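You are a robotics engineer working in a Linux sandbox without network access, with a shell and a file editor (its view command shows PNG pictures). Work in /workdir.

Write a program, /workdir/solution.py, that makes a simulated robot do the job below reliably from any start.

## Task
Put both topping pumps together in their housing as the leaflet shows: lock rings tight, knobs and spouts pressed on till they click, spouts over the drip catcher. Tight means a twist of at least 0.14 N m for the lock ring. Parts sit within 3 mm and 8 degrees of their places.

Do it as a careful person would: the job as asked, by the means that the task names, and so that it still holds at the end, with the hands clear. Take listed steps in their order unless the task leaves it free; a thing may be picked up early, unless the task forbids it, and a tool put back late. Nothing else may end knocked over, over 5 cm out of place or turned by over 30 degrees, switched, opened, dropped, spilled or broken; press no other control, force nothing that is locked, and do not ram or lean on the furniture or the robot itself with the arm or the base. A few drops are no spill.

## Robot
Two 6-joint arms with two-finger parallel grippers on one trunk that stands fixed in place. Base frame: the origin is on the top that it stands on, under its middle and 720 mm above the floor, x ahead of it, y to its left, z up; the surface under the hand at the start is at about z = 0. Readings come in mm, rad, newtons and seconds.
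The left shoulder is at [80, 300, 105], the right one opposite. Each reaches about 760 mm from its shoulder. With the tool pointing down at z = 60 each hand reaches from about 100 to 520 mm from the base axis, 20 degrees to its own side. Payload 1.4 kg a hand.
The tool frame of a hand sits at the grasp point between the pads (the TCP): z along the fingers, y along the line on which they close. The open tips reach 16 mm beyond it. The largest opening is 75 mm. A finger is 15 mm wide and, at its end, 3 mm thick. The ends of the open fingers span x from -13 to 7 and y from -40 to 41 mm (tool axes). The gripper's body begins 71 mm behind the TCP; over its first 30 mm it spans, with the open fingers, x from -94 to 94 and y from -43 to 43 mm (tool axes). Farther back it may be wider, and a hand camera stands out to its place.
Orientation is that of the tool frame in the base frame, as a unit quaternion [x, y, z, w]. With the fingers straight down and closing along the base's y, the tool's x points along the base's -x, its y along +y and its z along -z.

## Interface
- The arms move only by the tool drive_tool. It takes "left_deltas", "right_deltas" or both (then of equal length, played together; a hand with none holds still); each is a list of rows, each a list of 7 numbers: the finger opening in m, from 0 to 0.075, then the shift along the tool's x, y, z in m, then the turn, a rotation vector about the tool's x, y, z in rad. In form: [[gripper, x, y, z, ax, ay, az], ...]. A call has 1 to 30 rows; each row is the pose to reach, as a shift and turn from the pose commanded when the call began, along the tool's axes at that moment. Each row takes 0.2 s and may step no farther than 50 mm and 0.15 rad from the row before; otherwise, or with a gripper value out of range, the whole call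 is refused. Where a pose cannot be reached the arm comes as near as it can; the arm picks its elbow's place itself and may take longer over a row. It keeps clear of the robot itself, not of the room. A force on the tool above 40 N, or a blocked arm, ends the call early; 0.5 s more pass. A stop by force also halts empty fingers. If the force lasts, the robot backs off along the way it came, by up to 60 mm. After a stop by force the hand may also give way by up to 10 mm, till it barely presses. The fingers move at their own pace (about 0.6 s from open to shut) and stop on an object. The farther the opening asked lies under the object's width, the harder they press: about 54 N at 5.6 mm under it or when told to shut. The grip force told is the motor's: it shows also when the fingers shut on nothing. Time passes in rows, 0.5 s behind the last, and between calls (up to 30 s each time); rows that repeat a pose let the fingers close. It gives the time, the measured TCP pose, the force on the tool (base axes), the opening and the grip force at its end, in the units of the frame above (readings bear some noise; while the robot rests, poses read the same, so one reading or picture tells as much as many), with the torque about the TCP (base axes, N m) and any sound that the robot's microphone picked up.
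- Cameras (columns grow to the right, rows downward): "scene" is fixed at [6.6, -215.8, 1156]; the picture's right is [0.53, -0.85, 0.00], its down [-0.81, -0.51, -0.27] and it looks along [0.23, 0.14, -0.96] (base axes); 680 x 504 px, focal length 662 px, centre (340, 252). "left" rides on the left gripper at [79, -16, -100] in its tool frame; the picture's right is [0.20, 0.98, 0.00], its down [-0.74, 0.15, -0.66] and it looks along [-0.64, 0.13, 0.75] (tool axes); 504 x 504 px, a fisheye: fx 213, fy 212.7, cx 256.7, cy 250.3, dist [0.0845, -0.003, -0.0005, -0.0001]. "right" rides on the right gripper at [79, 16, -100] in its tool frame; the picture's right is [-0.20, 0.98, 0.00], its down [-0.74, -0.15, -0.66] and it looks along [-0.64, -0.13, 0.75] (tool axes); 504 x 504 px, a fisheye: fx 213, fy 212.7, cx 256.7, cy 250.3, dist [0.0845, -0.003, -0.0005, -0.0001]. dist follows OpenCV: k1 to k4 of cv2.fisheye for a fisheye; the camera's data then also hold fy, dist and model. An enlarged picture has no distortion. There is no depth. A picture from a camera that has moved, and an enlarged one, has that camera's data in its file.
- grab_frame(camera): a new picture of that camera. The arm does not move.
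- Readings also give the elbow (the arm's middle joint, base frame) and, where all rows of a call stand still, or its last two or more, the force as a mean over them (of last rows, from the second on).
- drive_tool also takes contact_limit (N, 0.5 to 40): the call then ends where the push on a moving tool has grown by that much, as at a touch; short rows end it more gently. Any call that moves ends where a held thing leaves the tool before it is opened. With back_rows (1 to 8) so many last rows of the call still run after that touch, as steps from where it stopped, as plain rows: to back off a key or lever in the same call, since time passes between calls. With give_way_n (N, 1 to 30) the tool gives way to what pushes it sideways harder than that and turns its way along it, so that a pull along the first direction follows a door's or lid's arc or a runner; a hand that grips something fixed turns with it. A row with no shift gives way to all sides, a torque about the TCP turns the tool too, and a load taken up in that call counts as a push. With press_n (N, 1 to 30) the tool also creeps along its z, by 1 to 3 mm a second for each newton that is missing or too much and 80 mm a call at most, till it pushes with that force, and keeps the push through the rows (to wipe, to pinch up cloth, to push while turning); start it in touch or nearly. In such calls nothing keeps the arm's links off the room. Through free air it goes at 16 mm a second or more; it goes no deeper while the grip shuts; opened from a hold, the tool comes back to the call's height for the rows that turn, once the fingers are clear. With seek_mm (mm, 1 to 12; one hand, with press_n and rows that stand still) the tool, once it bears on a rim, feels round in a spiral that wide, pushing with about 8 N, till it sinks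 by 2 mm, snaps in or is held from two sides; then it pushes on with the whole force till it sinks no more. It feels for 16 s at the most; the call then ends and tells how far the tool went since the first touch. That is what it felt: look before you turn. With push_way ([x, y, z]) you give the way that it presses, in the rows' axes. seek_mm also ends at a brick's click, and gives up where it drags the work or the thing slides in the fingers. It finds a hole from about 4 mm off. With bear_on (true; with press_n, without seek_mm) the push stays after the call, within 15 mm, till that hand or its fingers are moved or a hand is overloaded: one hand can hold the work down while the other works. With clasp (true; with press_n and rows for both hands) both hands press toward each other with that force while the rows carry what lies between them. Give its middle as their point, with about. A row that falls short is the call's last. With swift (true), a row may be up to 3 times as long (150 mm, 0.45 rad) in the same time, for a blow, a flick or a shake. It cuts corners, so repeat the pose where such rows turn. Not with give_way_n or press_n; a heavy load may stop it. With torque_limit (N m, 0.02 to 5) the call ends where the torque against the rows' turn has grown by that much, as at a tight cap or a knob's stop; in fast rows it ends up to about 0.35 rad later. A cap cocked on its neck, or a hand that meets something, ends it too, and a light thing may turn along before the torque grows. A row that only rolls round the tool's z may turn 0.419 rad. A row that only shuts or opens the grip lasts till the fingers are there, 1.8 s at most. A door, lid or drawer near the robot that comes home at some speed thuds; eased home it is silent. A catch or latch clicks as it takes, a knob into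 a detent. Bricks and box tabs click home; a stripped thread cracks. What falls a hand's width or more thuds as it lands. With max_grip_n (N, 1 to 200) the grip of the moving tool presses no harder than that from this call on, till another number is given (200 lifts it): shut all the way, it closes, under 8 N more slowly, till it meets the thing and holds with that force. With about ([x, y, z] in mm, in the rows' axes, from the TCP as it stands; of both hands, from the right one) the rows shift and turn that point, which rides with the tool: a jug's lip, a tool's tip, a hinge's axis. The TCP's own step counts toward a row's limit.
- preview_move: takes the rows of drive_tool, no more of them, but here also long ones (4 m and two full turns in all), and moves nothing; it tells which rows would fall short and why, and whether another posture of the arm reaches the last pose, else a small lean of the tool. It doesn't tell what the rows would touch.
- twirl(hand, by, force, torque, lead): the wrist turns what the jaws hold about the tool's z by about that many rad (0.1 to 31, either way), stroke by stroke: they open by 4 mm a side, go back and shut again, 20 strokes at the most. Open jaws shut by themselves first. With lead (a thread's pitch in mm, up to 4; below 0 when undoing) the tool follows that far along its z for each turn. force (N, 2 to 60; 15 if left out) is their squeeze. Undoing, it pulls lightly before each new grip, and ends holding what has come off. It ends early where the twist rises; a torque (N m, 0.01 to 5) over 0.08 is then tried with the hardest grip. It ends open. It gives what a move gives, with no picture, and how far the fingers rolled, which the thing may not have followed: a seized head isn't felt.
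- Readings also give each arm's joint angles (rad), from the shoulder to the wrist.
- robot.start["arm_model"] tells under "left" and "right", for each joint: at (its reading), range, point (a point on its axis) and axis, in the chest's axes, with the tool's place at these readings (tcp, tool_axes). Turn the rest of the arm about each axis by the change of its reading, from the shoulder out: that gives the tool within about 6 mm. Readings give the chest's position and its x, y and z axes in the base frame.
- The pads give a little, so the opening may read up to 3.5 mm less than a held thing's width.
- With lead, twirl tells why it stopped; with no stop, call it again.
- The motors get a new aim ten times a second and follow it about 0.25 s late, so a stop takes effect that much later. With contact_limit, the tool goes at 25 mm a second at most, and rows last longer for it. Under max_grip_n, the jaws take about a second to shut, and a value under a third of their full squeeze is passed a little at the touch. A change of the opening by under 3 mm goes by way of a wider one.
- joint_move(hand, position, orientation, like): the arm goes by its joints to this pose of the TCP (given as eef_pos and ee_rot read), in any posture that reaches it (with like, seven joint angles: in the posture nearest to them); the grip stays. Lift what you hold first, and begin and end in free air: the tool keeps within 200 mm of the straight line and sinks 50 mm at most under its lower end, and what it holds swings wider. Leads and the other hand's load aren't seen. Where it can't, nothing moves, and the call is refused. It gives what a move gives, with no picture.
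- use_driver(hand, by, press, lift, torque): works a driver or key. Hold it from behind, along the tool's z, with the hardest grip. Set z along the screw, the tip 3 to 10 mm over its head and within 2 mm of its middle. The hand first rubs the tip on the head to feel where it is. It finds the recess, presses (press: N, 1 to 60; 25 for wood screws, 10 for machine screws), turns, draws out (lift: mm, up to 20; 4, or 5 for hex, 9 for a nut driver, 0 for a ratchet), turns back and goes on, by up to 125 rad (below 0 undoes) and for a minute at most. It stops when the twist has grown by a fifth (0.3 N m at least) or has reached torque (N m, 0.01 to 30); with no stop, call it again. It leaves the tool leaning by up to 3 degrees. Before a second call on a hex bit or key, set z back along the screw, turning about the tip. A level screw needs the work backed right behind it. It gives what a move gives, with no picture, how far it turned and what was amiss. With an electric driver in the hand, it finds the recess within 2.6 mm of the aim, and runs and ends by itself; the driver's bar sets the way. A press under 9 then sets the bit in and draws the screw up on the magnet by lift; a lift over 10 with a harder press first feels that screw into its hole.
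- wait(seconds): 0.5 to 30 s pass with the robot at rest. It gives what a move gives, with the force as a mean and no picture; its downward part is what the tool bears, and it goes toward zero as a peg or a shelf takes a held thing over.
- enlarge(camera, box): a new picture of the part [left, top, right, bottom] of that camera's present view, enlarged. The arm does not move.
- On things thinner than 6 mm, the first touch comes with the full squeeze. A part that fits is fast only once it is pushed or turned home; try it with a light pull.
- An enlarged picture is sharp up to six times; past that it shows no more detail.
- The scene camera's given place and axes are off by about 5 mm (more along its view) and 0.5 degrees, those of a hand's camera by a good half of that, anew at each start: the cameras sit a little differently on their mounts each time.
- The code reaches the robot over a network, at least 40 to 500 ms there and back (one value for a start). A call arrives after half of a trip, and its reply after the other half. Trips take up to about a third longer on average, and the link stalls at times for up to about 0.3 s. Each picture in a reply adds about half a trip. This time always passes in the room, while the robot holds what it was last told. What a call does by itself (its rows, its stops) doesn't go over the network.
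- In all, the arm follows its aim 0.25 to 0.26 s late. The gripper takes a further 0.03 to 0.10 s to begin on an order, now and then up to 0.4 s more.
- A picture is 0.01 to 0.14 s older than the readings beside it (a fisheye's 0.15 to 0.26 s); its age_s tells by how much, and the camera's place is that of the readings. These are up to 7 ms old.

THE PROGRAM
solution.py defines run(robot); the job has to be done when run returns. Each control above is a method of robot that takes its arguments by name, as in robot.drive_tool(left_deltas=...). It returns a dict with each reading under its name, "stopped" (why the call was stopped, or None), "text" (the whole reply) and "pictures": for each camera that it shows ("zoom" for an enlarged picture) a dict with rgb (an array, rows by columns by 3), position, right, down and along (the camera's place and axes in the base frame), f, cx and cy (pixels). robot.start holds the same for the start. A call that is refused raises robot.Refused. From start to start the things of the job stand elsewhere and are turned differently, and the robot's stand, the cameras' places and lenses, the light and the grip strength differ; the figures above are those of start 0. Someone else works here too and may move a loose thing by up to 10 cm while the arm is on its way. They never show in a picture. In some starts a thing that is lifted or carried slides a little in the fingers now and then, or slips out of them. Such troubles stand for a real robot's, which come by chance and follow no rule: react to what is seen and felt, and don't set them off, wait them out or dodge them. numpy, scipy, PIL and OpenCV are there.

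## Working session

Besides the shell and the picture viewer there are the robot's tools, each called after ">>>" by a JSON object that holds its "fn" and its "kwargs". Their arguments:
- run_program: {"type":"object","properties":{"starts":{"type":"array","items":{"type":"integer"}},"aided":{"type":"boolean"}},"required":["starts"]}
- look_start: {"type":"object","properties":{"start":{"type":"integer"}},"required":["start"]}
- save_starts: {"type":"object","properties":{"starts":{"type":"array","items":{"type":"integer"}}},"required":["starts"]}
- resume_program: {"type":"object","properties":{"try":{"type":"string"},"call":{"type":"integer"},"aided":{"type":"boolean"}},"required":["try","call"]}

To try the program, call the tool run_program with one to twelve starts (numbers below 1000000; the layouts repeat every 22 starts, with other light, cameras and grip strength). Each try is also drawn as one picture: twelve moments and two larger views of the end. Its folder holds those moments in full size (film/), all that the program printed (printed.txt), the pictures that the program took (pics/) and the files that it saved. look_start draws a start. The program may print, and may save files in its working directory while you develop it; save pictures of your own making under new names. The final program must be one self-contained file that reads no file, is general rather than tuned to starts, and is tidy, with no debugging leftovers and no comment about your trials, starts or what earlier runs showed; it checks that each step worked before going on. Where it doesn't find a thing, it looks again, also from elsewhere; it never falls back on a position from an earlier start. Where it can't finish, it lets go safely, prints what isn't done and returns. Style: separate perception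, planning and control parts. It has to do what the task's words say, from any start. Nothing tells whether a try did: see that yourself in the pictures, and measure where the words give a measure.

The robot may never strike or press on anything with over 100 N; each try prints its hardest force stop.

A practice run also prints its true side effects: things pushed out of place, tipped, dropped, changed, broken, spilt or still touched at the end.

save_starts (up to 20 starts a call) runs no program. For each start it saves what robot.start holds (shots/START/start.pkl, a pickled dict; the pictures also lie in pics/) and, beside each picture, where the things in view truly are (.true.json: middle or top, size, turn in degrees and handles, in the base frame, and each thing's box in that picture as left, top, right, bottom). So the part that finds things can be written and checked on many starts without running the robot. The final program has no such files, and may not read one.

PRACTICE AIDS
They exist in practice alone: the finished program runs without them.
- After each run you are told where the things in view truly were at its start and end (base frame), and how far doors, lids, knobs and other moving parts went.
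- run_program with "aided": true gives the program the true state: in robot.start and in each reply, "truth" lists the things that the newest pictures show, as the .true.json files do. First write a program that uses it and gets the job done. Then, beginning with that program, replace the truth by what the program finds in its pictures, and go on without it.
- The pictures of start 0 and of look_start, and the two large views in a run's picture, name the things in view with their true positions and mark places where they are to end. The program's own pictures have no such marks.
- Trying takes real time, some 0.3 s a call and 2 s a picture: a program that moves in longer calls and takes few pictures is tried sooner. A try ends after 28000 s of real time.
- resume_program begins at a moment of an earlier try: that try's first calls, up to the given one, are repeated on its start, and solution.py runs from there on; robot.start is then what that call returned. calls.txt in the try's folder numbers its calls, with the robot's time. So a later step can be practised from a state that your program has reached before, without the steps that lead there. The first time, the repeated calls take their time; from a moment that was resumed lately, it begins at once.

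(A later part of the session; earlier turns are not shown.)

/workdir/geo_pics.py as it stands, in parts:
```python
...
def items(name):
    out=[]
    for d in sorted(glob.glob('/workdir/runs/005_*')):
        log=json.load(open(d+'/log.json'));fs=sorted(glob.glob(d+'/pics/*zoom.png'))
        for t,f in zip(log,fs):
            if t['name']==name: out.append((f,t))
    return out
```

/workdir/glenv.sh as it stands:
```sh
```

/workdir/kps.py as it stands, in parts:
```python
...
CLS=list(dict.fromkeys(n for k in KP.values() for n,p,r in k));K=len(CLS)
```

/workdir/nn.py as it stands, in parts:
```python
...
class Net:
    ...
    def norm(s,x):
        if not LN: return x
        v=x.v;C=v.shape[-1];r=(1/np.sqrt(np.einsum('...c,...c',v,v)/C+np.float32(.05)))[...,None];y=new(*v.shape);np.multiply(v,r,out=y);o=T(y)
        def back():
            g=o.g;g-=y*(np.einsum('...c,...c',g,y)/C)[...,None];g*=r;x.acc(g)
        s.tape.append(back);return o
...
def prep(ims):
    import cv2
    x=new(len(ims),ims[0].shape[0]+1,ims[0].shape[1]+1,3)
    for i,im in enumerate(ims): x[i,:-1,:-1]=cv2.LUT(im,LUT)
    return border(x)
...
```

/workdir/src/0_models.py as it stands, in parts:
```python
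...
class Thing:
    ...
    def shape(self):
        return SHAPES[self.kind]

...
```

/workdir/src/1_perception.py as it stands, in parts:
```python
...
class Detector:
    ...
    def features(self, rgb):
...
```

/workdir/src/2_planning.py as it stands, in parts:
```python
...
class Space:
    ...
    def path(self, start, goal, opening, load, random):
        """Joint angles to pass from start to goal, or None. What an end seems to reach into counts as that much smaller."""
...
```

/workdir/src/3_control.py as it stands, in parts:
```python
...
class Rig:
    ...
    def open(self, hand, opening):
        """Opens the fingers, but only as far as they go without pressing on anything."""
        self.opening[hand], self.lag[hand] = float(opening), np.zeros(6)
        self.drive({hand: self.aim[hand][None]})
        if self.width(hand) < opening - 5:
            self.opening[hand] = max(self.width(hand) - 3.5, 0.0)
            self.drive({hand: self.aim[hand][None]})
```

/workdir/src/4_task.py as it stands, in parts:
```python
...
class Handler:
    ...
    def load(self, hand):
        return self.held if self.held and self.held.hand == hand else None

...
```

View /tmp/m.png

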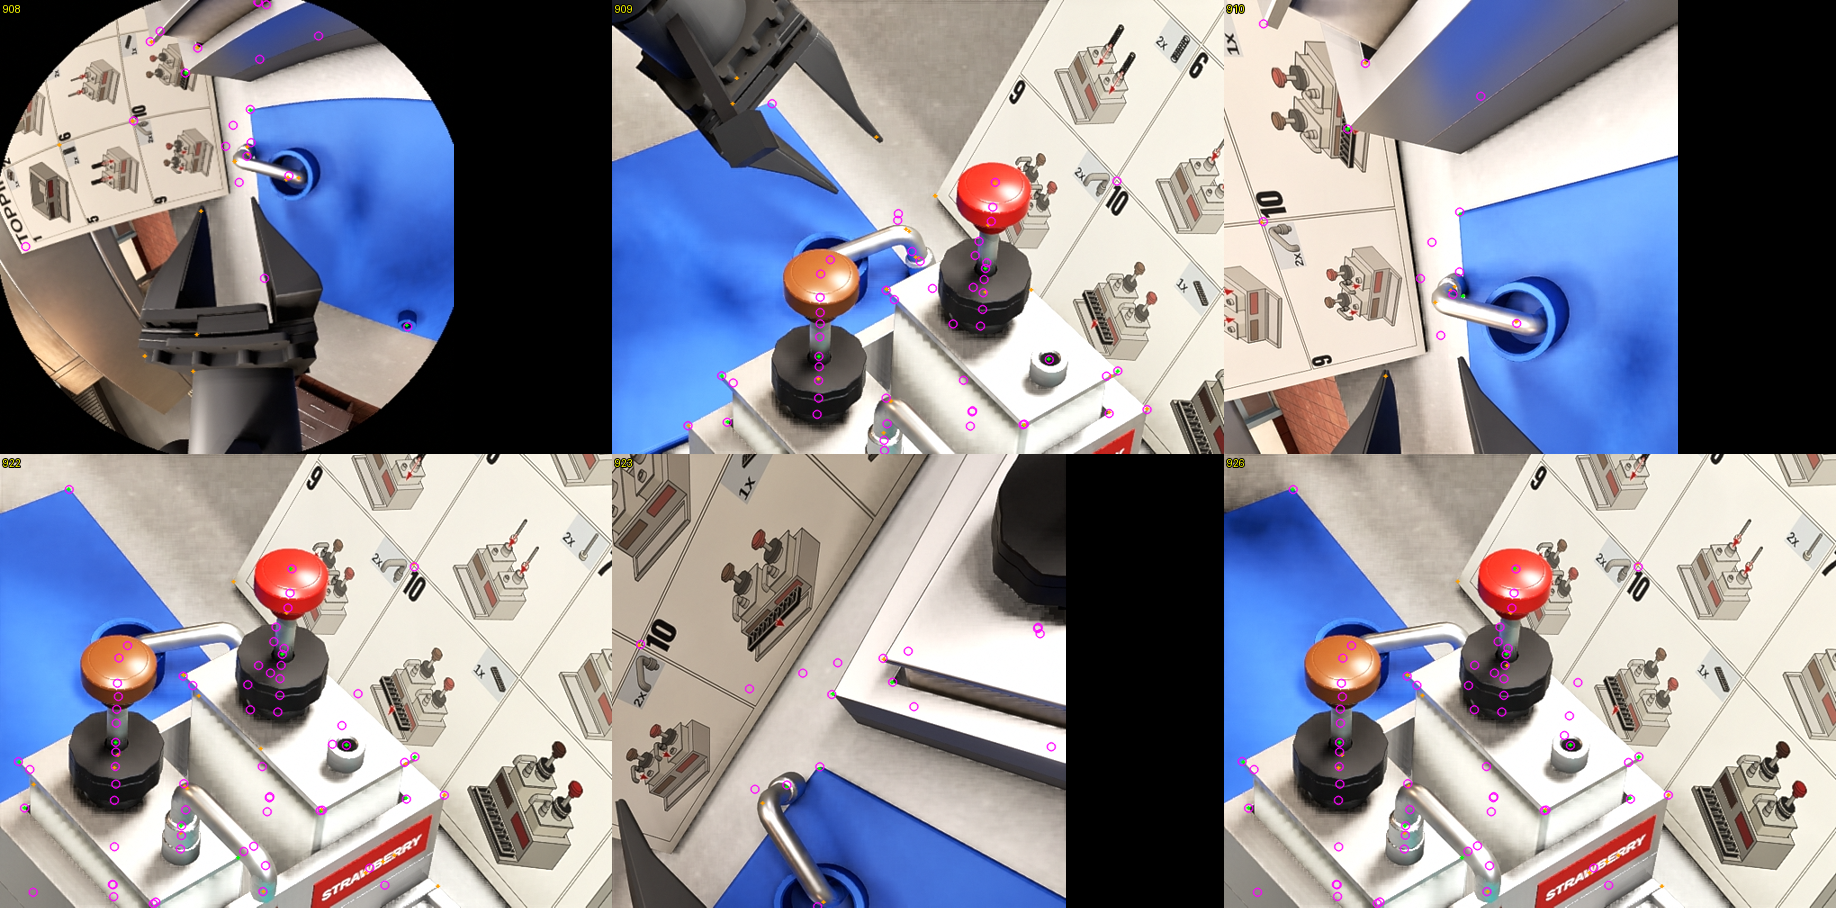

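```bash
cd /workdir; cat evalnet.py; cat q4.sh; cat train.py; cat label.log; ls real | wc -l; du -sh real* syn* data* 2>/dev/null; free -m
```

```text
import sys,nn,numpy as np,pickle,cv2
from kps import CLS
net=nn.Net(np.load(sys.argv[1]));d=pickle.load(open('data/val.pkl','rb'))[::2];R=[];fp=0
for j,L in d:
    D=nn.detect(net,cv2.imdecode(np.frombuffer(j,'u1'),1)[...,::-1].copy(),.3)
    for l in L[(L[:,4]>0)&(L[:,3]<1.6)&(abs(L[:,1:3]-96)<88).all(1)]:
        m=D[D[:,0]==l[0]];e=np.linalg.norm(m[:,1:3]-l[1:3],axis=1);R.append((l[0],e.min() if len(e) else 99))
    for m in D: l=L[L[:,0]==m[0]];fp+=not(np.linalg.norm(l[:,1:3]-m[1:3],axis=1)<6).any()
a=sum(nn.step(net,[cv2.imdecode(np.frombuffer(j,'u1'),1)[...,::-1].copy()],[L],train=False) for j,L in d);print((a[1]/a[0]).round(3),np.exp(a[2]/a[0]).round(3),(a[3]/a[0]).round(3),end=' ')
R=np.array(R);ok=R[:,1]<5;print('recall',ok.mean().round(3),'median',np.median(R[ok,1]).round(3),'fp/pic',fp/len(d))
if len(sys.argv)>2: print('; '.join(f"{c} {ok[R[:,0]==i].mean():.2f} {np.median(R[ok&(R[:,0]==i),1]):.2f}" for i,c in enumerate(CLS)))
while pgrep -f "train.py w3.npy" >/dev/null; do sleep 5; done
cp w3.npy w4_start.npy; echo "0.55 1" > ctl.txt
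OPENBLAS_NUM_THREADS=1 WO=1.3 WS=.6 NB=6 python3 train.py w4.npy 16000 0.0009 2 w4_start.npy
import os,sys,time,glob,pickle,mmap,numpy as np,cv2,nn
cv2.setNumThreads(0)
out,secs,lr0,nproc=sys.argv[1],float(sys.argv[2]),float(sys.argv[3]),int(sys.argv[4]);start=sys.argv[5] if len(sys.argv)>5 else None;REAL=float(os.environ.get('REAL',0))
sh=np.frombuffer(mmap.mmap(-1,nn.NP*12),'f4').reshape(3,-1);Wt,M,V2=sh
if start: Wt[:]=np.load(start)
else: nn.init(Wt,np.random.default_rng(0))
me=0
for i in range(1,nproc):
    if os.fork()==0: me=i;break
rng=np.random.default_rng();U=rng.uniform;NOISE=rng.normal(size=(400,400,3)).astype('f4');NOISE=NOISE*.7+NOISE[...,:1]*.5
def source(pat):
    pool=[]
    while 1:
        while len(pool)<5000:
            fs=glob.glob(pat)
            try: d=pickle.load(open(fs[rng.integers(len(fs))],'rb'));pool+=[d[i] for i in rng.permutation(len(d))[:max(1,len(d)//3)]]
            except Exception: pass
        i=rng.integers(len(pool));pool[i],pool[-1]=pool[-1],pool[i];j,L=pool.pop();yield cv2.cvtColor(cv2.imdecode(np.frombuffer(j,'u1'),1),cv2.COLOR_BGR2RGB),L.copy()
AUG=float(os.environ.get('AUG',1))
def aug(im,L,real=False):
    if real:
        s=np.exp(rng.normal(0,.15)) if U()<.5 else 1;a=U(0,7) if s!=1 else 0;A=s*np.array([[np.cos(a),-np.sin(a)],[np.sin(a),np.cos(a)]]);w=(L[:,4]>0)/L[:,3]**2;hw=np.array(im.shape[1::-1])
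        c=L[rng.choice(len(L),p=w/w.sum()),1:3]+U(-70,70,2) if w.sum() and U()<.8 else U(0,1,2)*hw;c=np.clip(c,96,hw-96).round();t=96-A@c
        im=cv2.warpAffine(im,np.c_[A,t],(192,192),flags=cv2.INTER_CUBIC if s!=1 else cv2.INTER_NEAREST);L[:,1:3]=L[:,1:3]@A.T+t;L[:,3]/=s;L=L[(abs(L[:,1:3]-95.5)<np.where(L[:,4:5]>0,99,130)).all(1)]
    for k in(0,1):
        if U()<.5: im=cv2.flip(im,1-k);L[:,1+k]=191-L[:,1+k]
    if U()<.5: im=cv2.transpose(im);L[:,1:3]=L[:,[2,1]]
    if U()>AUG: return im,L
    s=U(.75,1.25);im=cv2.transform(im.astype('f4'),(np.exp(rng.normal(0,.035,3)+rng.normal(0,.1))[:,None]*(s*np.eye(3)+(1-s)/3)))
    if U()<(.2 if real else .7): im=cv2.GaussianBlur(im,(0,0),U(.3,1.15))
    if U()<(.3 if real else .9): y,x=rng.integers(0,208,2);im=cv2.scaleAdd(NOISE[y:y+192,x:x+192],U(0,2)**2,im)
    if not real and U()<.8: a=U(.2,1.3);im=cv2.addWeighted(im,1+a,cv2.GaussianBlur(im,(0,0),U(.8,1.6)),-a,0)
    return cv2.convertScaleAbs(cv2.max(im,(0,0,0,0))),L
E=lambda k,d:float(os.environ.get(k,d))
class Soap:
    def __init__(s,w): s.m=np.zeros_like(w);s.v=np.zeros_like(w);s.C=[np.zeros((n,n),'f4') for n in w.shape];s.Q=None;s.t=0;s.next=5;s.n=0
    def __call__(s,g):
        s.t+=1
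        for C,h in zip(s.C,(g,g.T)): C*=.993;C+=h@h.T
        if s.t>=s.next:
            s.next=s.t+min(100,s.t//2+2);Q=[np.linalg.eigh(C+1e-12*np.eye(len(C),dtype='f4'))[1] for C in s.C]
            if s.Q: s.v=((Q[0].T@s.Q[0])**2)@s.v@((s.Q[1].T@Q[1])**2)
            s.Q=Q
        s.m*=B1;s.m+=(1-B1)*g
        if not s.Q: return 0*g
        A,B=s.Q;r=A.T@g@B;s.v*=.985;s.v+=.015*r*r;s.n+=1
        return A@((A.T@s.m@B)/(np.sqrt(s.v/(1-.985**s.n))+1e-7))@B.T
HOM=E('HOM',.15);AUX=E('AUX',.5);B1=E('B1',.9);nn.WO,nn.WS=E('WO',1),E('WS',1);nn.WX=E('WX',0);WD=E('WD',.02);NB=int(E('NB',3))
S=source('data/s*.pkl');R=source('data/r*.pkl');loc=Wt.copy();net=nn.Net(loc);t0=tl=time.time();it=0;acc=0;upd=np.zeros(nn.NP,'f4');UP=nn.split(upd);gn=None;opt=[Soap(np.vstack(p)) for p in UP];shared=Soap(np.zeros((97,4),'f4'))
ema=Wt.copy();LRX=1
while (x:=(time.time()-t0)/secs)<1:
    loc[:]=Wt;net.gf[:]=0;nn.AUX=AUX*max(.1,1-1.5*x);nb=NB+int(NB*x)
    for b in range(nb): net.track=max(1/(it+1),.03)*(b==0);B=[aug(*next(R),True) if U()<REAL else aug(*next(S)) for i in range(2)];acc=acc+nn.step(net,*zip(*B))
    net.mu[-1]=net.mu[-2];MU=[np.tile(m,sp[0]**2).astype('f4') for m,sp in zip(net.mu,nn.SPEC)]
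    for (w,b),m in zip(net.G,MU): w-=m[:,None]*b
    g=net.gf;g/=nb;n=np.linalg.norm(g);it+=1
    if not np.isfinite(n): continue
    gn=n if gn is None else .95*gn+.05*min(n,2*gn);g*=min(1,1.5*gn/n);lr=np.float32(LRX*lr0*min(1,it/60)*min(1,(1-x)/.85+.005))
    for i,((w,b),m) in enumerate(zip(UP,MU)):
        G=np.vstack(net.G[i]);u=opt[i](G)
        if i==len(UP)-1: u=.5*u+.5*np.tile(shared(G.reshape(97,-1,4).sum(1)),nn.K)
        u*=(256/len(w))**.5;w[:]=u[:-1]+WD*net.P[i][0];b[:]=u[-1]-m@w-net.lev[i]*np.maximum(0,1-net.rate[i]/HOM)*4
    Wt-=lr*upd
    if me==0: ema+=max(.003,4/(it+4))*(Wt-ema)
    if it%50==1: REAL,LRX=map(float,open('ctl.txt').read().split())
    if me==0 and time.time()-tl>min(secs/10.3,300):
        tl=time.time();print(f'{tl-t0:.0f}s it {it} heat {acc[1]/acc[0]:.3f} err {np.exp(acc[2]/acc[0]):.3f} scale {acc[3]/acc[0]:.3f} aux {acc[4]/acc[0]:.3f} gn {gn:.1f} w {np.linalg.norm(Wt):.0f}',flush=True);acc=0;np.save(out,Wt);np.save('ema.npy',ema)
if me==0: np.save(out,Wt)
leaflet [ 614. -132.  -11.] 0.16 {'red': 0.05, 'bro': 0.33} 023:133 365 views 914 crops 15151 labels
leaflet [ 623. -211.   -0.] 0.13 {'bro': 0.35, 'red': 0.11} 023:137 311 views 833 crops 14376 labels
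leaflet [ 614. -202.  -13.] 0.15 {'red': 0.03, 'bro': 0.34} 023:148 372 views 1025 crops 15887 labels
0
24K	synth.py
1.6G	data
               total        used        free      shared  buff/cache   available
Mem:            3984        1821         685          15        1735        2163
Swap:              0           0           0ls: cannot access 'real': No such file or directory
```

```bash
cd /workdir; cat nn.py; cat label.py; ls data | sed 's/[0-9_].*//' | sort | uniq -c; OPENBLAS_NUM_THREADS=1 python3 evalnet.py ema_b.npy 1;  OPENBLAS_NUM_THREADS=1 python3 evalnet.py ema.npy 1
```

```text
"tiny CNN trainer. Tensors are (N,H+1,W+1,C) with a shared zero border, inside a zero margin."
import numpy as np,ctypes as ct
from kps import K
_g.argtypes=[ct.c_int]*3+[I]*3+[ct.c_float,V,I,V,I,ct.c_float,V,I];_g.restype=None
_c=ct.CDLL(None);_c.mallopt(-3,1<<25);_c.mallopt(-1,1<<30)
def new(N,H,W,C):
    m=(W+4)*C;b=np.empty(N*H*W*C+2*m,'f4');b[:m]=0;b[-m:]=0;return b[m:-m].reshape(N,H,W,C)
def border(x): x[:,-1]=0;x[:,:,-1]=0;return x
import os;LN=int(os.environ.get('LN',1));AUX=.5;CH=3*512;WO=WS=1;WX=0;RNG=np.random.default_rng()
def conv3(x,w,y,beta):
    N,H,W,C=x.shape;O=y.shape[3];P=N*H*W;px,pw,py=x.ctypes.data,w.ctypes.data,y.ctypes.data
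    for s in range(0,P,CH):
        n=min(CH,P-s)
        for ph in range(3):
            for d in range(3): _g(101,111,111,(n-ph+2)//3,O,3*C,1.,px+4*C*(s+ph+(d-1)*W-1),3*C,pw+12*d*C*O,O,1. if d else beta,py+4*O*(s+ph),3*O)
def wgrad3(x,g,dw):
    N,H,W,C=x.shape;O=g.shape[3];P=N*H*W;px,pw,pg=x.ctypes.data,dw.ctypes.data,g.ctypes.data
    for s in range(0,P,CH):
        n=min(CH,P-s)
        for ph in range(3):
            for d in range(3): _g(101,112,111,3*C,O,(n-ph+2)//3,1.,px+4*C*(s+ph+(d-1)*W-1),3*C,pg+4*O*(s+ph),3*O,1.,pw+12*d*C*O,O)
F=lambda x:x.reshape(-1,x.shape[-1])
def s2d(x):
    N,H,W,C=x.shape;h,w=H//2,W//2;y=new(N,h+1,w+1,4*C)
    for i in(0,1): y[:,:h,:w,i*2*C:(i+1)*2*C]=x[:,i:-1:2,:-1].reshape(N,h,w,2*C)
    return border(y)
def d2s(y):
    N,h,w,C=y.shape;h-=1;w-=1;C//=4;x=new(N,2*h+1,2*w+1,C)
    for i in(0,1): x[:,i:-1:2,:-1].reshape(N,h,w,2*C)[:]=y[:,:h,:w,i*2*C:(i+1)*2*C]
    return border(x)
class T:
    def __init__(s,v): s.v=v;s.g=None
    def acc(s,g):
        if s.g is None: s.g=g
        else: s.g+=g
SPEC=[(3,12,16),(3,64,32),(3,32,48),(1,192,64),(3,64,32),(3,32,64),(1,256,64),(3,64,48),(3,48,64),(1,256,48),(3,48,32),(3,32,48),(1,48,256),(3,64,48),(3,48,64),(1,64,256),(3,64,32),(3,32,64),(3,64,32),(3,32,64),(1,64,192),(3,48,32),(3,32,48),(1,48,96),(1,64,K),(1,96,K),(1,96,4*K)]
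SMALL={5,8,11,12,14,15,17,19,20,22};NP=sum((k*k*c+1)*o for k,c,o in SPEC)
def split(f):
    o=0;P=[]
    for k,c,n in SPEC: m=k*k*c*n;P.append((f[o:o+m].reshape(-1,n),f[o+m:o+m+n]));o+=m+n
    return P
def init(f,rng):
    for i,(w,b) in enumerate(split(f)): w[:]=rng.normal(size=w.shape)*np.sqrt(2/len(w))*(.25 if i in SMALL else .05 if i>23 else .75 if i in(2,3) else .6 if i in(6,9) else 1);b[:]=-8.5 if i==25 else -5.7 if i==24 else 0
ONES=np.ones(400000,'f4')
class Net:
    def __init__(s,f): s.P=split(f);s.gf=np.zeros(NP,'f4');s.G=split(s.gf);s.track=0;s.mu=[0]*len(SPEC);s.rate=[.3]*len(SPEC);s.lev=[0]*len(SPEC)
    def conv(s,x,relu=False,i=None):
        if i is None: i=s.i;s.i+=1
        k,C,O=SPEC[i];w,b=s.P[i];y=new(*x.v.shape[:3],O)
        if k==3: conv3(x.v,w,y,0.)
        else: np.matmul(F(x.v),w,out=F(y))
        y.reshape(-1,y.shape[2]*O)[:]+=np.tile(b,y.shape[2])
        if s.track:
            a=s.track;st=max(1,y.shape[1]//12);s.mu[i]=(1-a)*s.mu[i]+a*F(x.v[:,:-1:st,:-1:st]).mean(0)
            if relu: v=F(y[:,:-1:st,:-1:st]);s.rate[i]=(1-a)*s.rate[i]+a*(v>0).mean(0);s.lev[i]=v.std(0).mean()
        if relu: np.maximum(y,0,out=y)
        o=T(border(y))
        def back():
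            g=border(o.g)
            if relu: g*=y>0
            s.G[i][1][:]+=ONES[:len(F(g))]@F(g)
            if k==3: wgrad3(x.v,g,s.G[i][0])
            else: s.G[i][0][:]+=F(x.v).T@F(g)
            if i==0: return
            d=new(*x.v.shape)
            if k==3: conv3(g,np.ascontiguousarray(w.reshape(9,C,O)[::-1].transpose(0,2,1)),d,0.)
            else: np.matmul(F(g),w.T,out=F(d))
            x.acc(d)
        s.tape.append(back);return o
    def map(s,x,f,g): o=T(f(x.v));s.tape.append(lambda:x.acc(g(o.g)));return o
    def add(s,a,b):   # b is a fresh linear output
        b.v+=a.v;o=T(b.v)
        def back():
            b.g=o.g
            if a.g is None: a.g=new(*o.g.shape);a.g[:]=o.g
            else: a.g+=o.g
        s.tape.append(back);return o
    def norm(s,x):
        if not LN: return x
        v=x.v;C=v.shape[-1];r=(1/np.sqrt(np.einsum('...c,...c',v,v)/C+np.float32(.05)))[...,None];y=new(*v.shape);np.multiply(v,r,out=y);o=T(y)
        def back():
            g=o.g;g-=y*(np.einsum('...c,...c',g,y)/C)[...,None];g*=r;x.acc(g)
        s.tape.append(back);return o
    def features(s,x):
        s.i=0;s.tape=[];c=s.conv;res=lambda x,n=s.norm:s.add(x,c(c(n(x),True)));dn=lambda x:s.map(x,s2d,d2s);up=lambda x,k:s.add(k,s.map(c(x),d2s,s2d))
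        a4=c(c(dn(c(T(s2d(x)),True)),True),True);a8=res(c(dn(a4)));a16=res(c(dn(a8)));x=res(c(dn(a16)))
        x=res(up(x,a16));s.aux=c(x,i=24);x=res(res(up(x,a8)));x=res(up(x,a4),lambda x:x);f=c(x,True);return f,c(f,i=25)
LUT=((np.sqrt(np.arange(256)/255+.03)-.7)*4).astype('f4')
def prep(ims):
    import cv2
    x=new(len(ims),ims[0].shape[0]+1,ims[0].shape[1]+1,3)
    for i,im in enumerate(ims): x[i,:-1,:-1]=cv2.LUT(im,LUT)
    return border(x)
def step(net,ims,Ls,masks=None,train=True):
    "labels: class,u,v,mm per px,state (1 good, 0 ignore)"
    f,h=net.features(prep(ims));z=h.v;n=np.concatenate([np.full(len(L),i) for i,L in enumerate(Ls)]).astype(int);L=np.vstack(Ls);c=L[:,0].astype(int);H=z.shape[1]-1
    pw=np.float32([(max(L_[:,4].sum(),12)/12)**-.6 for L_ in Ls]);u=(L[:,1:3]-1.5)/4;cell=np.floor(u).astype(int)[:,None]+np.array([[0,0],[1,0],[0,1],[1,1]]);cell=np.concatenate([cell,np.round(u[:,None]+RNG.normal(size=(len(u),0,2))*np.clip(1.6/L[:,3],.9,2.5)[:,None,None]).astype(int)],1);off=u[:,None]-cell;bil=(1-abs(off)).prod(-1);bil[:,4:]=0;ok=((cell>=0)&(cell<H)).all(-1)
    g=new(*z.shape);np.negative(z,out=g);np.clip(g,-30,25,out=g);np.exp(g,out=g);g+=1;np.divide(pw[:,None,None,None],g,out=g)
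    for j in np.nonzero(L[:,4]<=0)[0]: x,y=cell[j,0];r=1-int(L[j,4]);g[n[j],max(y-r,0):max(y+2+r,0),max(x-r,0):max(x+2+r,0),c[j]]=0
    if masks is not None:
        for i,m in enumerate(masks):
            if m is not None: g[i,:-1,:-1]*=m
    j,k=np.nonzero(ok&(L[:,4:5]>0));x,y=cell[j,k].T;ix=(n[j],y,x,c[j]);t=bil[j,k];w=pw[n[j]];p=1/(1+np.exp(-z[ix].clip(-30,30)));g[tuple(a[k<4] for a in ix)]=(p*w)[k<4];border(g);lh=(F(g).T@ONES[:len(F(g))]).sum()-(w*t*np.log(p/(t+1e-9))).sum()-(w*t).sum();np.subtract.at(g,ix,w*t)
    W,b=net.P[-1];ft=f.v[n[j],y,x];r=np.arange(len(j));o=(ft@W+b).reshape(-1,K,4)[r,c[j]];e=(o[:,:2]-off[j,k])*4;d=np.sqrt((e*e).sum(1)+.003);ex=np.exp(o[:,2].clip(-6,3));sg=.05+ex;es=o[:,3]-np.log(L[j,3]);w2=w*np.where(k<4,(.7*t+.075)*(.35+np.minimum(p/(t+.02),1)),WX)
    go=np.zeros((len(j),K,4),'f4');go[r,c[j]]=np.c_[WO*1.2*4*e/(d*np.sqrt(sg+.1))[:,None]*.5,WS*.4*(2/sg-d/sg**2).clip(-6/sg)*ex,WS*3*np.clip(es/.03,-1,1)]*w2[:,None];go=go.reshape(len(j),4*K)
    za=net.aux.v;ua=(L[:,1:3]-7.5)/16;ca=np.floor(ua).astype(int)[:,None]+np.array([[0,0],[1,0],[0,1],[1,1]]);ba=(1-abs(ua[:,None]-ca)).prod(-1);ja,ka=np.nonzero(((ca>=0)&(ca<za.shape[1]-1)).all(-1));ia=(n[ja],ca[ja,ka,1],ca[ja,ka,0],c[ja]);good=L[ja,4]>0
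    ta=np.zeros(za.shape,'f4');np.add.at(ta,ia,ba[ja,ka]*good);ga=new(*za.shape);pa=1/(1+np.exp(-za.clip(-25,25)));ga[:]=(pa-ta.clip(0,1))*pw[:,None,None,None]*AUX;ib=tuple(a[~good] for a in ia);ga[ib]=np.minimum(ga[ib],0)
    if masks is not None:
        for i,m in enumerate(masks):
            if m is not None: ga[i]=0
    net.aux.g=border(ga);la=(border(pa-ta-ta*np.log(pa/(ta+1e-9))).sum((1,2,3))*pw).sum()
    if train:
        net.G[-1][0][:]+=ft.T@go;net.G[-1][1][:]+=go.sum(0);h.g=g;net.tape.pop()();np.add.at(f.g,(n[j],y,x),go@W.T)
        while net.tape: net.tape.pop()()
    return np.array([(w*t).sum(),lh,(w*t*np.log(d)).sum(),(w*t*abs(es)).sum(),la])
def detect(net,im,thr=.15):
    import cv2
    H,W=im.shape[:2];f,h=net.features(prep([cv2.copyMakeBorder(im,0,-H%32,0,-W%32,cv2.BORDER_REPLICATE)]));net.tape=[];p=1/(1+np.exp(-h.v[0,:-1,:-1].clip(-30,30)));s=p[1:,1:]+p[1:,:-1]+p[:-1,1:]+p[:-1,:-1]
    y,x,c=np.nonzero((s>thr)&(s==cv2.dilate(s,np.ones((3,3)))));Y=y[:,None]+[0,0,1,1];X=x[:,None]+[0,1,0,1];w=p[Y,X,c[:,None]];w/=w.sum(1)[:,None];Wt,b=net.P[-1]
    o=(f.v[0,Y,X]@Wt+b).reshape(-1,4,K,4)[np.arange(len(c)),:,c];o[...,0]+=X;o[...,1]+=Y;o=(o*w[...,None]).sum(1)
    return np.c_[c,o[:,:2]*4+1.5,np.exp(o[:,3]),s[y,x,c],.05+np.exp(o[:,2])]
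"label.py RUN:START... [-v]: labels the real pictures of aided harness runs -> data/rRUN.pkl   (. ./glenv.sh first)"
from rl import *
import synth,sol,glr,kin
from synth import MESH,KP,CLS,PG,loc,WK
from OpenGL.GL import *
from sol import carry,inv,norm,unit,SHAPES,lean
from harness import NAME
KIND={'left board':'blue','right board':'teal','brown knob':'brown','red knob':'red'};N=640;TG=glr.Target(N,N,3);rng=np.random.default_rng(0)
for k in('blue','teal'): MESH[k]=[glr.Mesh(synth.models.build(k),synth.MATS)]
det=sol.Detector()
def check(v,truth):
    "per thing: 1 good, 0 wrong, None unknown"
    P={}
    for i,(k,T,h,f) in enumerate(v['things']):
        m=carry(T,SHAPES[k].middle[None])[0];c=[u for u in truth if u['name']==NAME.get(k)]
        if c:
            u=min(c,key=lambda u:norm(u['centre']-m))
            if norm(u['centre']-m)<60 or len(c)==2: P[i]=(m,np.array(u['centre']),u)
    ok=[None]*len(v['things'])
    if len(P)<4: return ok,[]
    a,b=[np.array([p[k] for p in P.values()]) for k in(0,1)];A=np.c_[(b-b.mean(0))/300,np.ones(len(b))];w=np.ones(len(a))
    for k in range(10):
        G=np.linalg.solve(A.T@(w[:,None]*A)+np.diag([.02,.02,.3,1e-6]),A.T@(w[:,None]*(a-b)));e=norm(a-b-A@G,axis=1);w=1/(1+(e/max(1.5,20*.6**k))**2)
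    for (i,(m,c,u)),e in zip(P.items(),e):
        k,T=v['things'][i][:2];d=np.degrees(lean(T));dt=0 if k=='ball' else min(abs(d-u['tilt']),abs(180-d-u['tilt']) if k=='spring' else 999)
        ok[i]=int(e<(3.5 if k=='spout' else 2.6) and dt<(3 if SHAPES[k].radius>40 and k!='spout' else 6))
    return ok,[u for u in truth if all(u is not p[2] or not ok[i] for i,p in P.items())]
def labels(p,v,ok,cams,stray):
    O=[(KIND.get(k,k),T) for k,T,h,f in v['things']];ok=list(ok)
    for h,(q,w) in v['tools'].items():
        F=cams[h].links(q);G=v['pose']@inv(v['mount']) if h==v['cam'] else F[-1]
        O+=[('palm',G),('finger',G@synth.tr(0,w/2,0)),('finger',G@np.diag([1.,-1,1,1])@synth.tr(0,w/2,0)),('l4',F[3]),('l3',F[2]),('l2',F[1]),('base',synth.tr(60,kin.BASE[h][1],0))]+[('cam'+h,G)]*(h!=v['cam'])
        ok+=[int(h==v['cam'])]*(len(O)-len(ok))
    O.append(('mast',np.eye(4)));H,W=p['rgb'].shape[:2];R=sol.rays_of(p,np.array([[W/2,H/2],[0,0],[W,0],[0,H],[W,H]]));a=min(np.arccos((R[1:]@R[0]).min()),1.1)
    C=v['pose']@inv(sol.levelling(R[0]));fp=N/2/np.tan(a);Ci=inv(C);TG.use();glUseProgram(PG);glUniformMatrix4fv(loc(PG,'VP'),1,True,(glr.proj(fp,N/2,N/2,N,N)@Ci).astype('f4'))
    for i,(k,T) in enumerate(O): glUniformMatrix4fv(loc(PG,'M'),1,True,T.astype('f4'));glUniform1f(loc(PG,'id'),i+1);MESH[k][0].draw()
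    ids=TG.read(0)[...,3];D=TG.read(1)[...,3];L=[]
    for i,(k,T) in enumerate(O):
        for name,pt,rho in KP.get(k,[]):
            P=carry(T,np.array([pt],float));Xc=carry(inv(v['pose']),P)[0];X=carry(Ci,P)[0];uo=sol.pixels_of(p,Xc)
            if X[2]<25 or (uo<-30).any() or (uo>[W+30,H+30]).any(): continue
            sc=(norm(Xc)+Xc[2])/2/p['f'];up=fp*X[:2]/X[2]+(N-1)/2;s=X[2]/fp;a,b=np.clip(up-rho/s*1.5,0,N).astype(int),np.clip(up+rho/s*1.5+2,0,N).astype(int);y,x=np.nonzero(ids[a[1]:b[1],a[0]:b[0]]==i+1);y+=a[1];x+=a[0];z=D[y,x]
            vis=(((x-(N-1)/2)*z/fp-X[0])**2+((y-(N-1)/2)*z/fp-X[1])**2+(z-X[2])**2<rho*rho).sum()*s*s*unit(X)[2]/(np.pi*rho*rho)
            if not ok[i] or not sol.in_picture(p['raw'],Xc,1): L.append((CLS.index(name),*uo,sc,-int(min(7,1+5/sc)),0))
            elif vis>.025 and sc<5: L.append((CLS.index(name),*uo,sc,vis>.09 and sc<2.8,WK[k]*(1+2*(i<len(v['things']) and bool(v['things'][i][2] or v['things'][i][3])))))
            elif sc<5: L.append((CLS.index(name),*uo,sc,0,0))
    lost=v['unsure']|{k for k,s in SHAPES.items() if sum(t[0]==k for t in v['things'])<s.count}|{k for k in NAME for u in stray if u['name']==NAME[k]}
    return np.float32(L).reshape(-1,6),{c for k in lost for c in SHAPES[k].mark_ids}
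for run in [a for a in sys.argv[1:] if a[0]!='-']:
    import harness
    d=rundir(run);C=calls(run);V=[v for v in stream(d+'/views.pkl') if v['call'] in C and C[v['call']][1]!='start' and v['call']<int(os.environ.get('UPTO',1e9))];cams=harness.load(max(glob.glob(d+'/ck*.pkl'),key=os.path.getmtime)).world.cameras;out=[];S={}
    import leaffit
    if V[0]['call']<45: LF,_,q=leaffit.fit([(pic(run,C[v['call']]),v['pose']) for v in V if v['call']<45],([T[0,3] for k,T,h,f in V[-1]['things'] if k=='right board'][0]+260,[T[1,3] for k,T,h,f in V[-1]['things'] if k=='housing'][0]));print('leaflet',_[:3].round(),round(q,2),end=' ')
    else: LF,q=[T for k,T,h,f in V[-1]['things'] if k=='leaflet'][0],0
    col={}
    for v in V[:60]:
        p=pic(run,C[v['call']])
        for k,T,h,f in v['things']:
            x=carry(inv(v['pose'])@T,np.array([[0,0,22.]]))[0]
            if 'knob' in k and sol.in_picture(p,x,5):
                u=sol.pixels_of(p,x).astype(int);c=np.median(p['rgb'][u[1]-3:u[1]+4,u[0]-3:u[0]+4].reshape(-1,3),0)
                if c[0]>1.3*c[2]+20: col.setdefault(k,[]).append((c[1]-c[2])/(c[0]-c[2]))
    print({k[:3]:round(float(np.median(c)),2) for k,c in col.items()},end=' ');ren={k:'brown knob' if np.median(c)>.21 else 'red knob' for k,c in col.items()}
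    for v in V: v['things']=[(ren.get(t[0],t[0]),*t[1:]) for t in v['things']]
    for v in V: v['things']=[t for t in v['things'] if t[0]!='leaflet']+[('leaflet',LF,None,False)]
    for v in V:
        raw=pic(run,C[v['call']]);v['ok'],v['stray']=check(v,C[v['call']][3].get('truth') or []);seen=sol.placed(sol.View(0,'',raw,det,None,None).seen,v['pose']);v['fit']=0
        for k,T,h,f in v['things']:
            i,j,ag=sol.best_pairs(carry(T,SHAPES[k].marks),SHAPES[k].mark_ids,seen,1.5);S.setdefault(k,[]).append((*carry(T,SHAPES[k].marks).ravel(),ag@seen['trust'][j]));v['fit']+=ag@seen['trust'][j]
    S={k:np.array(s) for k,s in S.items()}
    for v in V:
        if v['fit']<2.5: continue
        v['ok'][-1]=1 if q>.085 else None;v['unsure']=set()
        for i,(k,T,h,f) in enumerate(v['things']):
            if v['ok'][i] is None: s=S[k];s=np.sort(s[abs(s[:,:-1]-carry(T,SHAPES[k].marks).ravel()).max(1)<2.5,-1])[-3:];v['ok'][i]=int(s.sum()>min(1.1*len(SHAPES[k].marks),5));v['unsure']|=set() if v['ok'][i] or f and k in('ball','spring') else {k}
        raw=pic(run,C[v['call']]);p=dict(sol.unstretched(raw),raw=raw);L,lost=labels(p,v,v['ok'],cams,v['stray']);w=L[:,5]*(L[:,4]>0)/np.maximum(L[:,3],.5)**2;hw=np.array(p['rgb'].shape[1::-1])
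        for k in range(3):
            if w.sum()<.3 or hw.min()<240: break
            c=np.clip(L[rng.choice(len(L),p=w/w.sum()),1:3]+rng.uniform(-60,60,2)-120,0,hw-240).astype(int);M=L[:,:5].copy();M[:,1:3]-=c;w=w*np.where((abs(M[:,1:3]-120)<100).all(1),.02,1)
            M=np.vstack([M[(abs(M[:,1:3]-120)<150).all(1)],np.float32([(c_,120,120,1,-60) for c_ in lost]).reshape(-1,5)]);out.append((np.ascontiguousarray(p['rgb'][c[1]:c[1]+240,c[0]:c[0]+240]),M))
    print(run,len(V),'views',len(out),'crops',int(sum((L[:,4]>0).sum() for _,L in out)),'labels',flush=True)
    if '-v' in sys.argv:
        from mont import mont
        mont([synth.draw(out[i][0],(lambda L:L[L[:,4]>0])(out[i][1]),1.5) for i in rng.permutation(len(out))[:12]],'/tmp/m.png',4)
    else: pickle.dump([(cv2.imencode('.jpg',im[...,::-1],[cv2.IMWRITE_JPEG_QUALITY,95,cv2.IMWRITE_JPEG_SAMPLING_FACTOR,cv2.IMWRITE_JPEG_SAMPLING_FACTOR_444])[1].tobytes(),L) for im,L in out],open(f'/workdir/data/r{os.path.basename(d)}.pkl','wb'))
      1 log
     48 r
     69 s
      1 val.pkl
1.974 0.958 0.13 recall 0.663 median 0.836 fp/pic 1.468
ball 0.82 0.49; spring end 0.79 1.18; rod tip 0.66 0.94; piston 0.78 0.58; ring top 0.82 0.60; ring foot 0.69 1.07; brown cap 0.87 1.10; knob foot 0.81 1.40; red cap 0.82 0.92; stub 0.62 0.96; collar 0.69 1.15; first bend 0.65 1.18; second bend 0.49 1.11; nozzle 0.65 1.14; neck 0.67 1.23; socket 0.72 0.74; barrel foot 0.46 1.61; lid front 0.62 0.74; lid back 0.59 0.70; jar rim 0.62 0.89; jar foot 0.48 0.93; catcher corner 0.55 0.85; outer corner 0.67 0.45; inner corner 0.67 0.73; tray corner 0.51 0.99; brown label 0.22 2.10; red label 0.25 1.30; board corner 0.82 0.66; cup 0.67 0.80; ball seat 0.69 0.35; spring peg 0.71 0.95; plunger seat 0.66 0.80; spout seat 0.65 0.43; spout rest 0.56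 1.10; step 1 0.00 nan; step 4 0.00 nan; step 7 0.00 nan; step 10 0.64 0.58; plan view 0.80 0.52; fingertip 0.44 1.42
2.151 1.017 0.141 recall 0.626 median 0.88 fp/pic 1.53
ball 0.80 0.62; spring end 0.72 1.10; rod tip 0.61 0.93; piston 0.75 0.66; ring top 0.82 0.77; ring foot 0.65 1.33; brown cap 0.85 1.23; knob foot 0.72 1.42; red cap 0.82 1.09; stub 0.64 0.92; collar 0.64 1.28; first bend 0.59 1.22; second bend 0.45 1.29; nozzle 0.60 1.08; neck 0.65 1.25; socket 0.69 0.72; barrel foot 0.36 1.39; lid front 0.55 0.70; lid back 0.57 0.79; jar rim 0.61 0.96; jar foot 0.41 1.00; catcher corner 0.51 0.86; outer corner 0.59 0.48; inner corner 0.65 0.82; tray corner 0.44 1.14; brown label 0.17 1.92; red label 0.30 1.16; board corner 0.80 0.72; cup 0.67 0.93; ball seat 0.71 0.56; spring peg 0.71 0.89; plunger seat 0.69 0.82; spout seat 0.61 0.60; spout rest 0.67 1.77; step 1 0.00 nan; step 4 0.00 nan; step 7 0.00 nan; step 10 0.64 0.74; plan view 0.80 0.76; fingertip 0.39 1.65
numpy/_core/fromnumeric.py:3860: RuntimeWarning: Mean of empty slice.
  return _methods._mean(a, axis=axis, dtype=dtype,
numpy/_core/_methods.py:144: RuntimeWarning: invalid value encountered in scalar divide
  ret = ret.dtype.type(ret / rcount)
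numpy/_core/fromnumeric.py:3860: RuntimeWarning: Mean of empty slice.
  return _methods._mean(a, axis=axis, dtype=dtype,
numpy/_core/_methods.py:144: RuntimeWarning: invalid value encountered in scalar divide
  ret = ret.dtype.type(ret / rcount)
```

```bash
cd /workdir; cat > t_tta.py <<'EOF'
import sys,nn,numpy as np,pickle,cv2,glob
from kps import CLS
np.set_printoptions(suppress=True,precision=2,linewidth=200)
net=nn.Net(np.load(sys.argv[1]));d=[x for f in sorted(glob.glob('data/r023*'))[:4] for x in pickle.load(open(f,'rb'))[::9]]
def heat(im):
    H,W=im.shape[:2];f,h=net.features(nn.prep([cv2.copyMakeBorder(im,0,-H%32,0,-W%32,cv2.BORDER_REPLICATE)]));net.tape=[];return 1/(1+np.exp(-h.v[0,:H//4,:W//4,:16].clip(-30,30)))
def mass(p): return p[1:,1:]+p[1:,:-1]+p[:-1,1:]+p[:-1,:-1]
def sc(im,n): return cv2.resize(heat(cv2.resize(im,(n,n),interpolation=cv2.INTER_AREA if n<240 else cv2.INTER_CUBIC)),(60,60),interpolation=cv2.INTER_CUBIC).clip(0)*(n/240)**2
P={};N={};meta=[]
for j,L in d:
    im=cv2.imdecode(np.frombuffer(j,'u1'),1)[...,::-1].copy();G=L[(L[:,4]>0)&(L[:,0]<16)&(abs(L[:,1:3]-120)<100).all(1)]
    R=[np.rot90(heat(np.ascontiguousarray(np.rot90(im,k))),-k) for k in range(4)];s=sc(im,168)
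    V={'plain':R[0],'rot2':(R[0]+R[1])/2,'rot4':np.mean(R,0),'small':s,'rot4+small':(np.sum(R,0)+2*s)/6}
    meta+=list(G[:,[0,3]])
    for k,p in V.items():
        m=np.ascontiguousarray(mass(p));y,x,c=np.nonzero((m>.02)&(m==cv2.dilate(m,np.ones((3,3)))));D=np.c_[c,x*4+3.5,y*4+3.5,m[y,x,c]]
        for l in G: q=D[(D[:,0]==l[0])&(np.linalg.norm(D[:,1:3]-l[1:3],axis=1)<6)];P.setdefault(k,[]).append(q[:,3].max(initial=0))
        for q in D:
            l=L[L[:,0]==q[0]]
            if not((np.linalg.norm(l[:,1:3]-q[1:3],axis=1)<8-4*np.minimum(l[:,4],0)).any()): N.setdefault(k,[]).append(q[3])
meta=np.array(meta)
for k in P:
    p=np.array(P[k]);n=np.sort(N[k])[::-1];print(k,[(f'{n[int(f*len(d))]:.2f}',f'{(p>n[int(f*len(d))]).mean():.3f}') for f in (.1,.3,1,2)])
p=np.array(P['plain']);b=np.digitize(meta[:,1],[.5,.65,.9,1.4,2])
for i in range(16): print(f'{CLS[i]:12}',' '.join(f'{p[m].mean():.2f}/{np.array(P["small"])[m].mean():.2f}({m.sum():3})' if (m:=(meta[:,0]==i)&(b==k)).any() else ' '*14 for k in range(6)))
EOF
OPENBLAS_NUM_THREADS=1 python3 t_tta.py ema_b.npy
```

```text
plain [('0.50', '0.590'), ('0.30', '0.694'), ('0.15', '0.779'), ('0.08', '0.810')]
rot2 [('0.42', '0.644'), ('0.27', '0.735'), ('0.13', '0.808'), ('0.08', '0.839')]
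rot4 [('0.39', '0.658'), ('0.24', '0.752'), ('0.12', '0.820'), ('0.07', '0.847')]
small [('0.42', '0.461'), ('0.25', '0.592'), ('0.12', '0.697'), ('0.07', '0.738')]
rot4+small [('0.33', '0.669'), ('0.22', '0.739'), ('0.11', '0.822'), ('0.06', '0.850')]
ball         0.12/0.10(  5) 0.56/0.56(  7) 0.92/0.73(  3) 0.68/0.57(  4) 0.86/0.49( 10) 0.46/0.16(  8)
spring end   0.36/0.51(  3) 0.45/0.29( 16) 0.72/0.39(  8) 0.74/0.55( 14) 0.77/0.34( 19) 0.70/0.12( 22)
rod tip      0.47/0.38( 11) 0.45/0.44( 17) 0.91/0.46( 23) 0.84/0.43( 15) 0.44/0.23( 12) 0.56/0.13(  4)
piston                      0.45/0.38(  9) 0.67/0.50(  8) 0.30/0.20( 10) 0.85/0.40( 14) 0.76/0.21(  5)
ring top     0.51/0.43( 11) 0.68/0.48( 54) 0.75/0.47( 32) 0.70/0.47( 36) 0.83/0.51( 21) 0.67/0.27( 14)
ring foot    0.17/0.26(  9) 0.30/0.28( 49) 0.47/0.29( 41) 0.56/0.36( 41) 0.74/0.37( 24) 0.78/0.29( 14)
brown cap    0.57/0.46( 12) 0.63/0.41( 20) 0.77/0.50( 11) 0.71/0.42( 12) 0.80/0.35( 10) 0.40/0.08(  3)
knob foot    0.19/0.22( 21) 0.45/0.31( 35) 0.67/0.37( 26) 0.56/0.43( 32) 0.72/0.42( 25) 0.51/0.17( 14)
red cap      0.40/0.34(  8) 0.71/0.48( 10) 0.72/0.52(  7) 0.43/0.38( 10) 0.75/0.55( 15) 0.69/0.09( 10)
stub                        0.43/0.49(  9) 0.91/0.51(  8) 0.77/0.40(  6) 0.71/0.31( 22) 0.42/0.04(  9)
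collar       0.08/0.33(  6) 0.49/0.32( 35) 0.63/0.36( 23) 0.55/0.28( 31) 0.72/0.36( 36) 0.64/0.12( 11)
first bend   0.19/0.19( 19) 0.57/0.37( 30) 0.47/0.22( 17) 0.54/0.31( 28) 0.65/0.37( 27) 0.33/0.04( 13)
second bend  0.02/0.05( 10) 0.41/0.33( 19) 0.54/0.36( 23) 0.61/0.37( 27) 0.56/0.29( 19) 0.21/0.03(  7)
nozzle       0.55/0.47(  5) 0.48/0.34( 17) 0.62/0.23( 18) 0.46/0.30( 31) 0.39/0.20( 21) 0.13/0.02(  8)
neck         0.77/0.56( 17) 0.70/0.48( 62) 0.73/0.50( 44) 0.68/0.55(  7) 0.56/0.23( 10) 0.80/0.34(  3)
socket       0.65/0.54( 29) 0.72/0.54( 71) 0.73/0.55( 70) 0.67/0.40( 46) 0.67/0.30( 10) 0.15/0.04(  2)
```

```bash
cd /workdir; python3 - <<'EOF'
import pickle,glob,numpy as np,os,time
np.set_printoptions(suppress=True,precision=2,linewidth=200)
for pat in('data/s*.pkl','data/r*.pkl'):
    fs=sorted(glob.glob(pat),key=os.path.getmtime);print(pat,len(fs),sum(os.path.getsize(f) for f in fs)>>20,'MB',[time.strftime('%H:%M',time.gmtime(os.path.getmtime(f))) for f in fs[::8]])
    d=[x for f in fs[::9] for x in pickle.load(open(f,'rb'))];L=np.vstack([l[l[:,4]>0] for _,l in d]);print(len(d)*9,'crops; with small',np.mean([((l[:,0]<14)&(l[:,4]>0)).any() for _,l in d]),'labels/crop',len(L)/len(d),'small share',(L[:,0]<14).mean())
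    print(np.histogram(L[L[:,0]<14,3],[0,.4,.5,.65,.9,1.4,2,9])[0]/(L[:,0]<14).sum());print(np.bincount(L[:,0].astype(int))/len(L)*100)
EOF
grep -n "^def \|^class " synth.py; cat label.log | tail -4
```

```text
data/s*.pkl 69 1036 MB ['13:35', '13:39', '13:42', '13:44', '13:48', '13:50', '13:53', '13:56', '13:59']
72000 crops; with small 0.882375 labels/crop 13.704125 small share 0.4249268012368539
[0.01 0.03 0.07 0.12 0.24 0.29 0.24]
[2.64 4.69 2.87 2.76 3.63 3.69 1.7  3.38 1.65 2.36 3.61 3.35 3.15 3.01 2.8  3.9  1.33 6.37 6.43 6.3  1.58 3.75 3.71 3.65 1.45 0.49 0.47 3.7  1.47 1.56 1.48 1.37 1.24 1.15 0.1  0.09 0.24 0.47 0.44
 1.96]
data/r*.pkl 49 570 MB ['17:59', '18:31', '19:35', '20:36', '20:52', '21:53', '00:03']
28422 crops; with small 0.863204559848005 labels/crop 16.026599113362888 small share 0.30522405753576226
[0.01 0.02 0.19 0.16 0.26 0.27 0.09]
[1.35 2.62 2.14 1.63 2.83 3.   1.14 2.23 1.09 2.27 2.9  2.61 2.22 2.49 2.62 3.7  0.75 6.23 5.05 6.06 1.37 2.5  5.02 5.42 2.28 1.5  1.49 6.44 2.9  2.3  2.16 2.33 2.2  1.76 0.19 0.18 0.51 0.93 0.92
 2.66]
40:def loc(p,n):
44:def tex(unit,im,wrap=GL_CLAMP_TO_EDGE):
66:def mk(parts): return glr.Mesh([(m[0],m[1],mat) for m,mat in parts],MATS)
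78:def rz(a): return pose(rot(2,a))
79:def tr(x,y,z): return pose(p=(x,y,z))
80:def jit(p,a): return pose(Rot.from_rotvec(Nn(0,a,3)).as_matrix(),Nn(0,p,3))
83:def lying(k):
90:def grasp(k):
101:def scene():
148:def look(boards,H):
162:def backdrop(n):
166:def aim(o,p):
169:def view(O,hands,kp,H):
181:def render(O,kp,C,f,skip):
212:def stream():
219:def draw(im,L,s=2):
leaflet [ 614. -132.  -11.] 0.16 {'red': 0.05, 'bro': 0.33} 023:133 365 views 914 crops 15151 labels
leaflet [ 623. -211.   -0.] 0.13 {'bro': 0.35, 'red': 0.11} 023:137 311 views 833 crops 14376 labels
leaflet [ 614. -202.  -13.] 0.15 {'red': 0.03, 'bro': 0.34} 023:148 372 views 1025 crops 15887 labels
leaflet [ 610. -129.   -3.] 0.16 {'bro': 0.31, 'red': -0.01} 023:144 465 views 1113 crops 17793 labels
```

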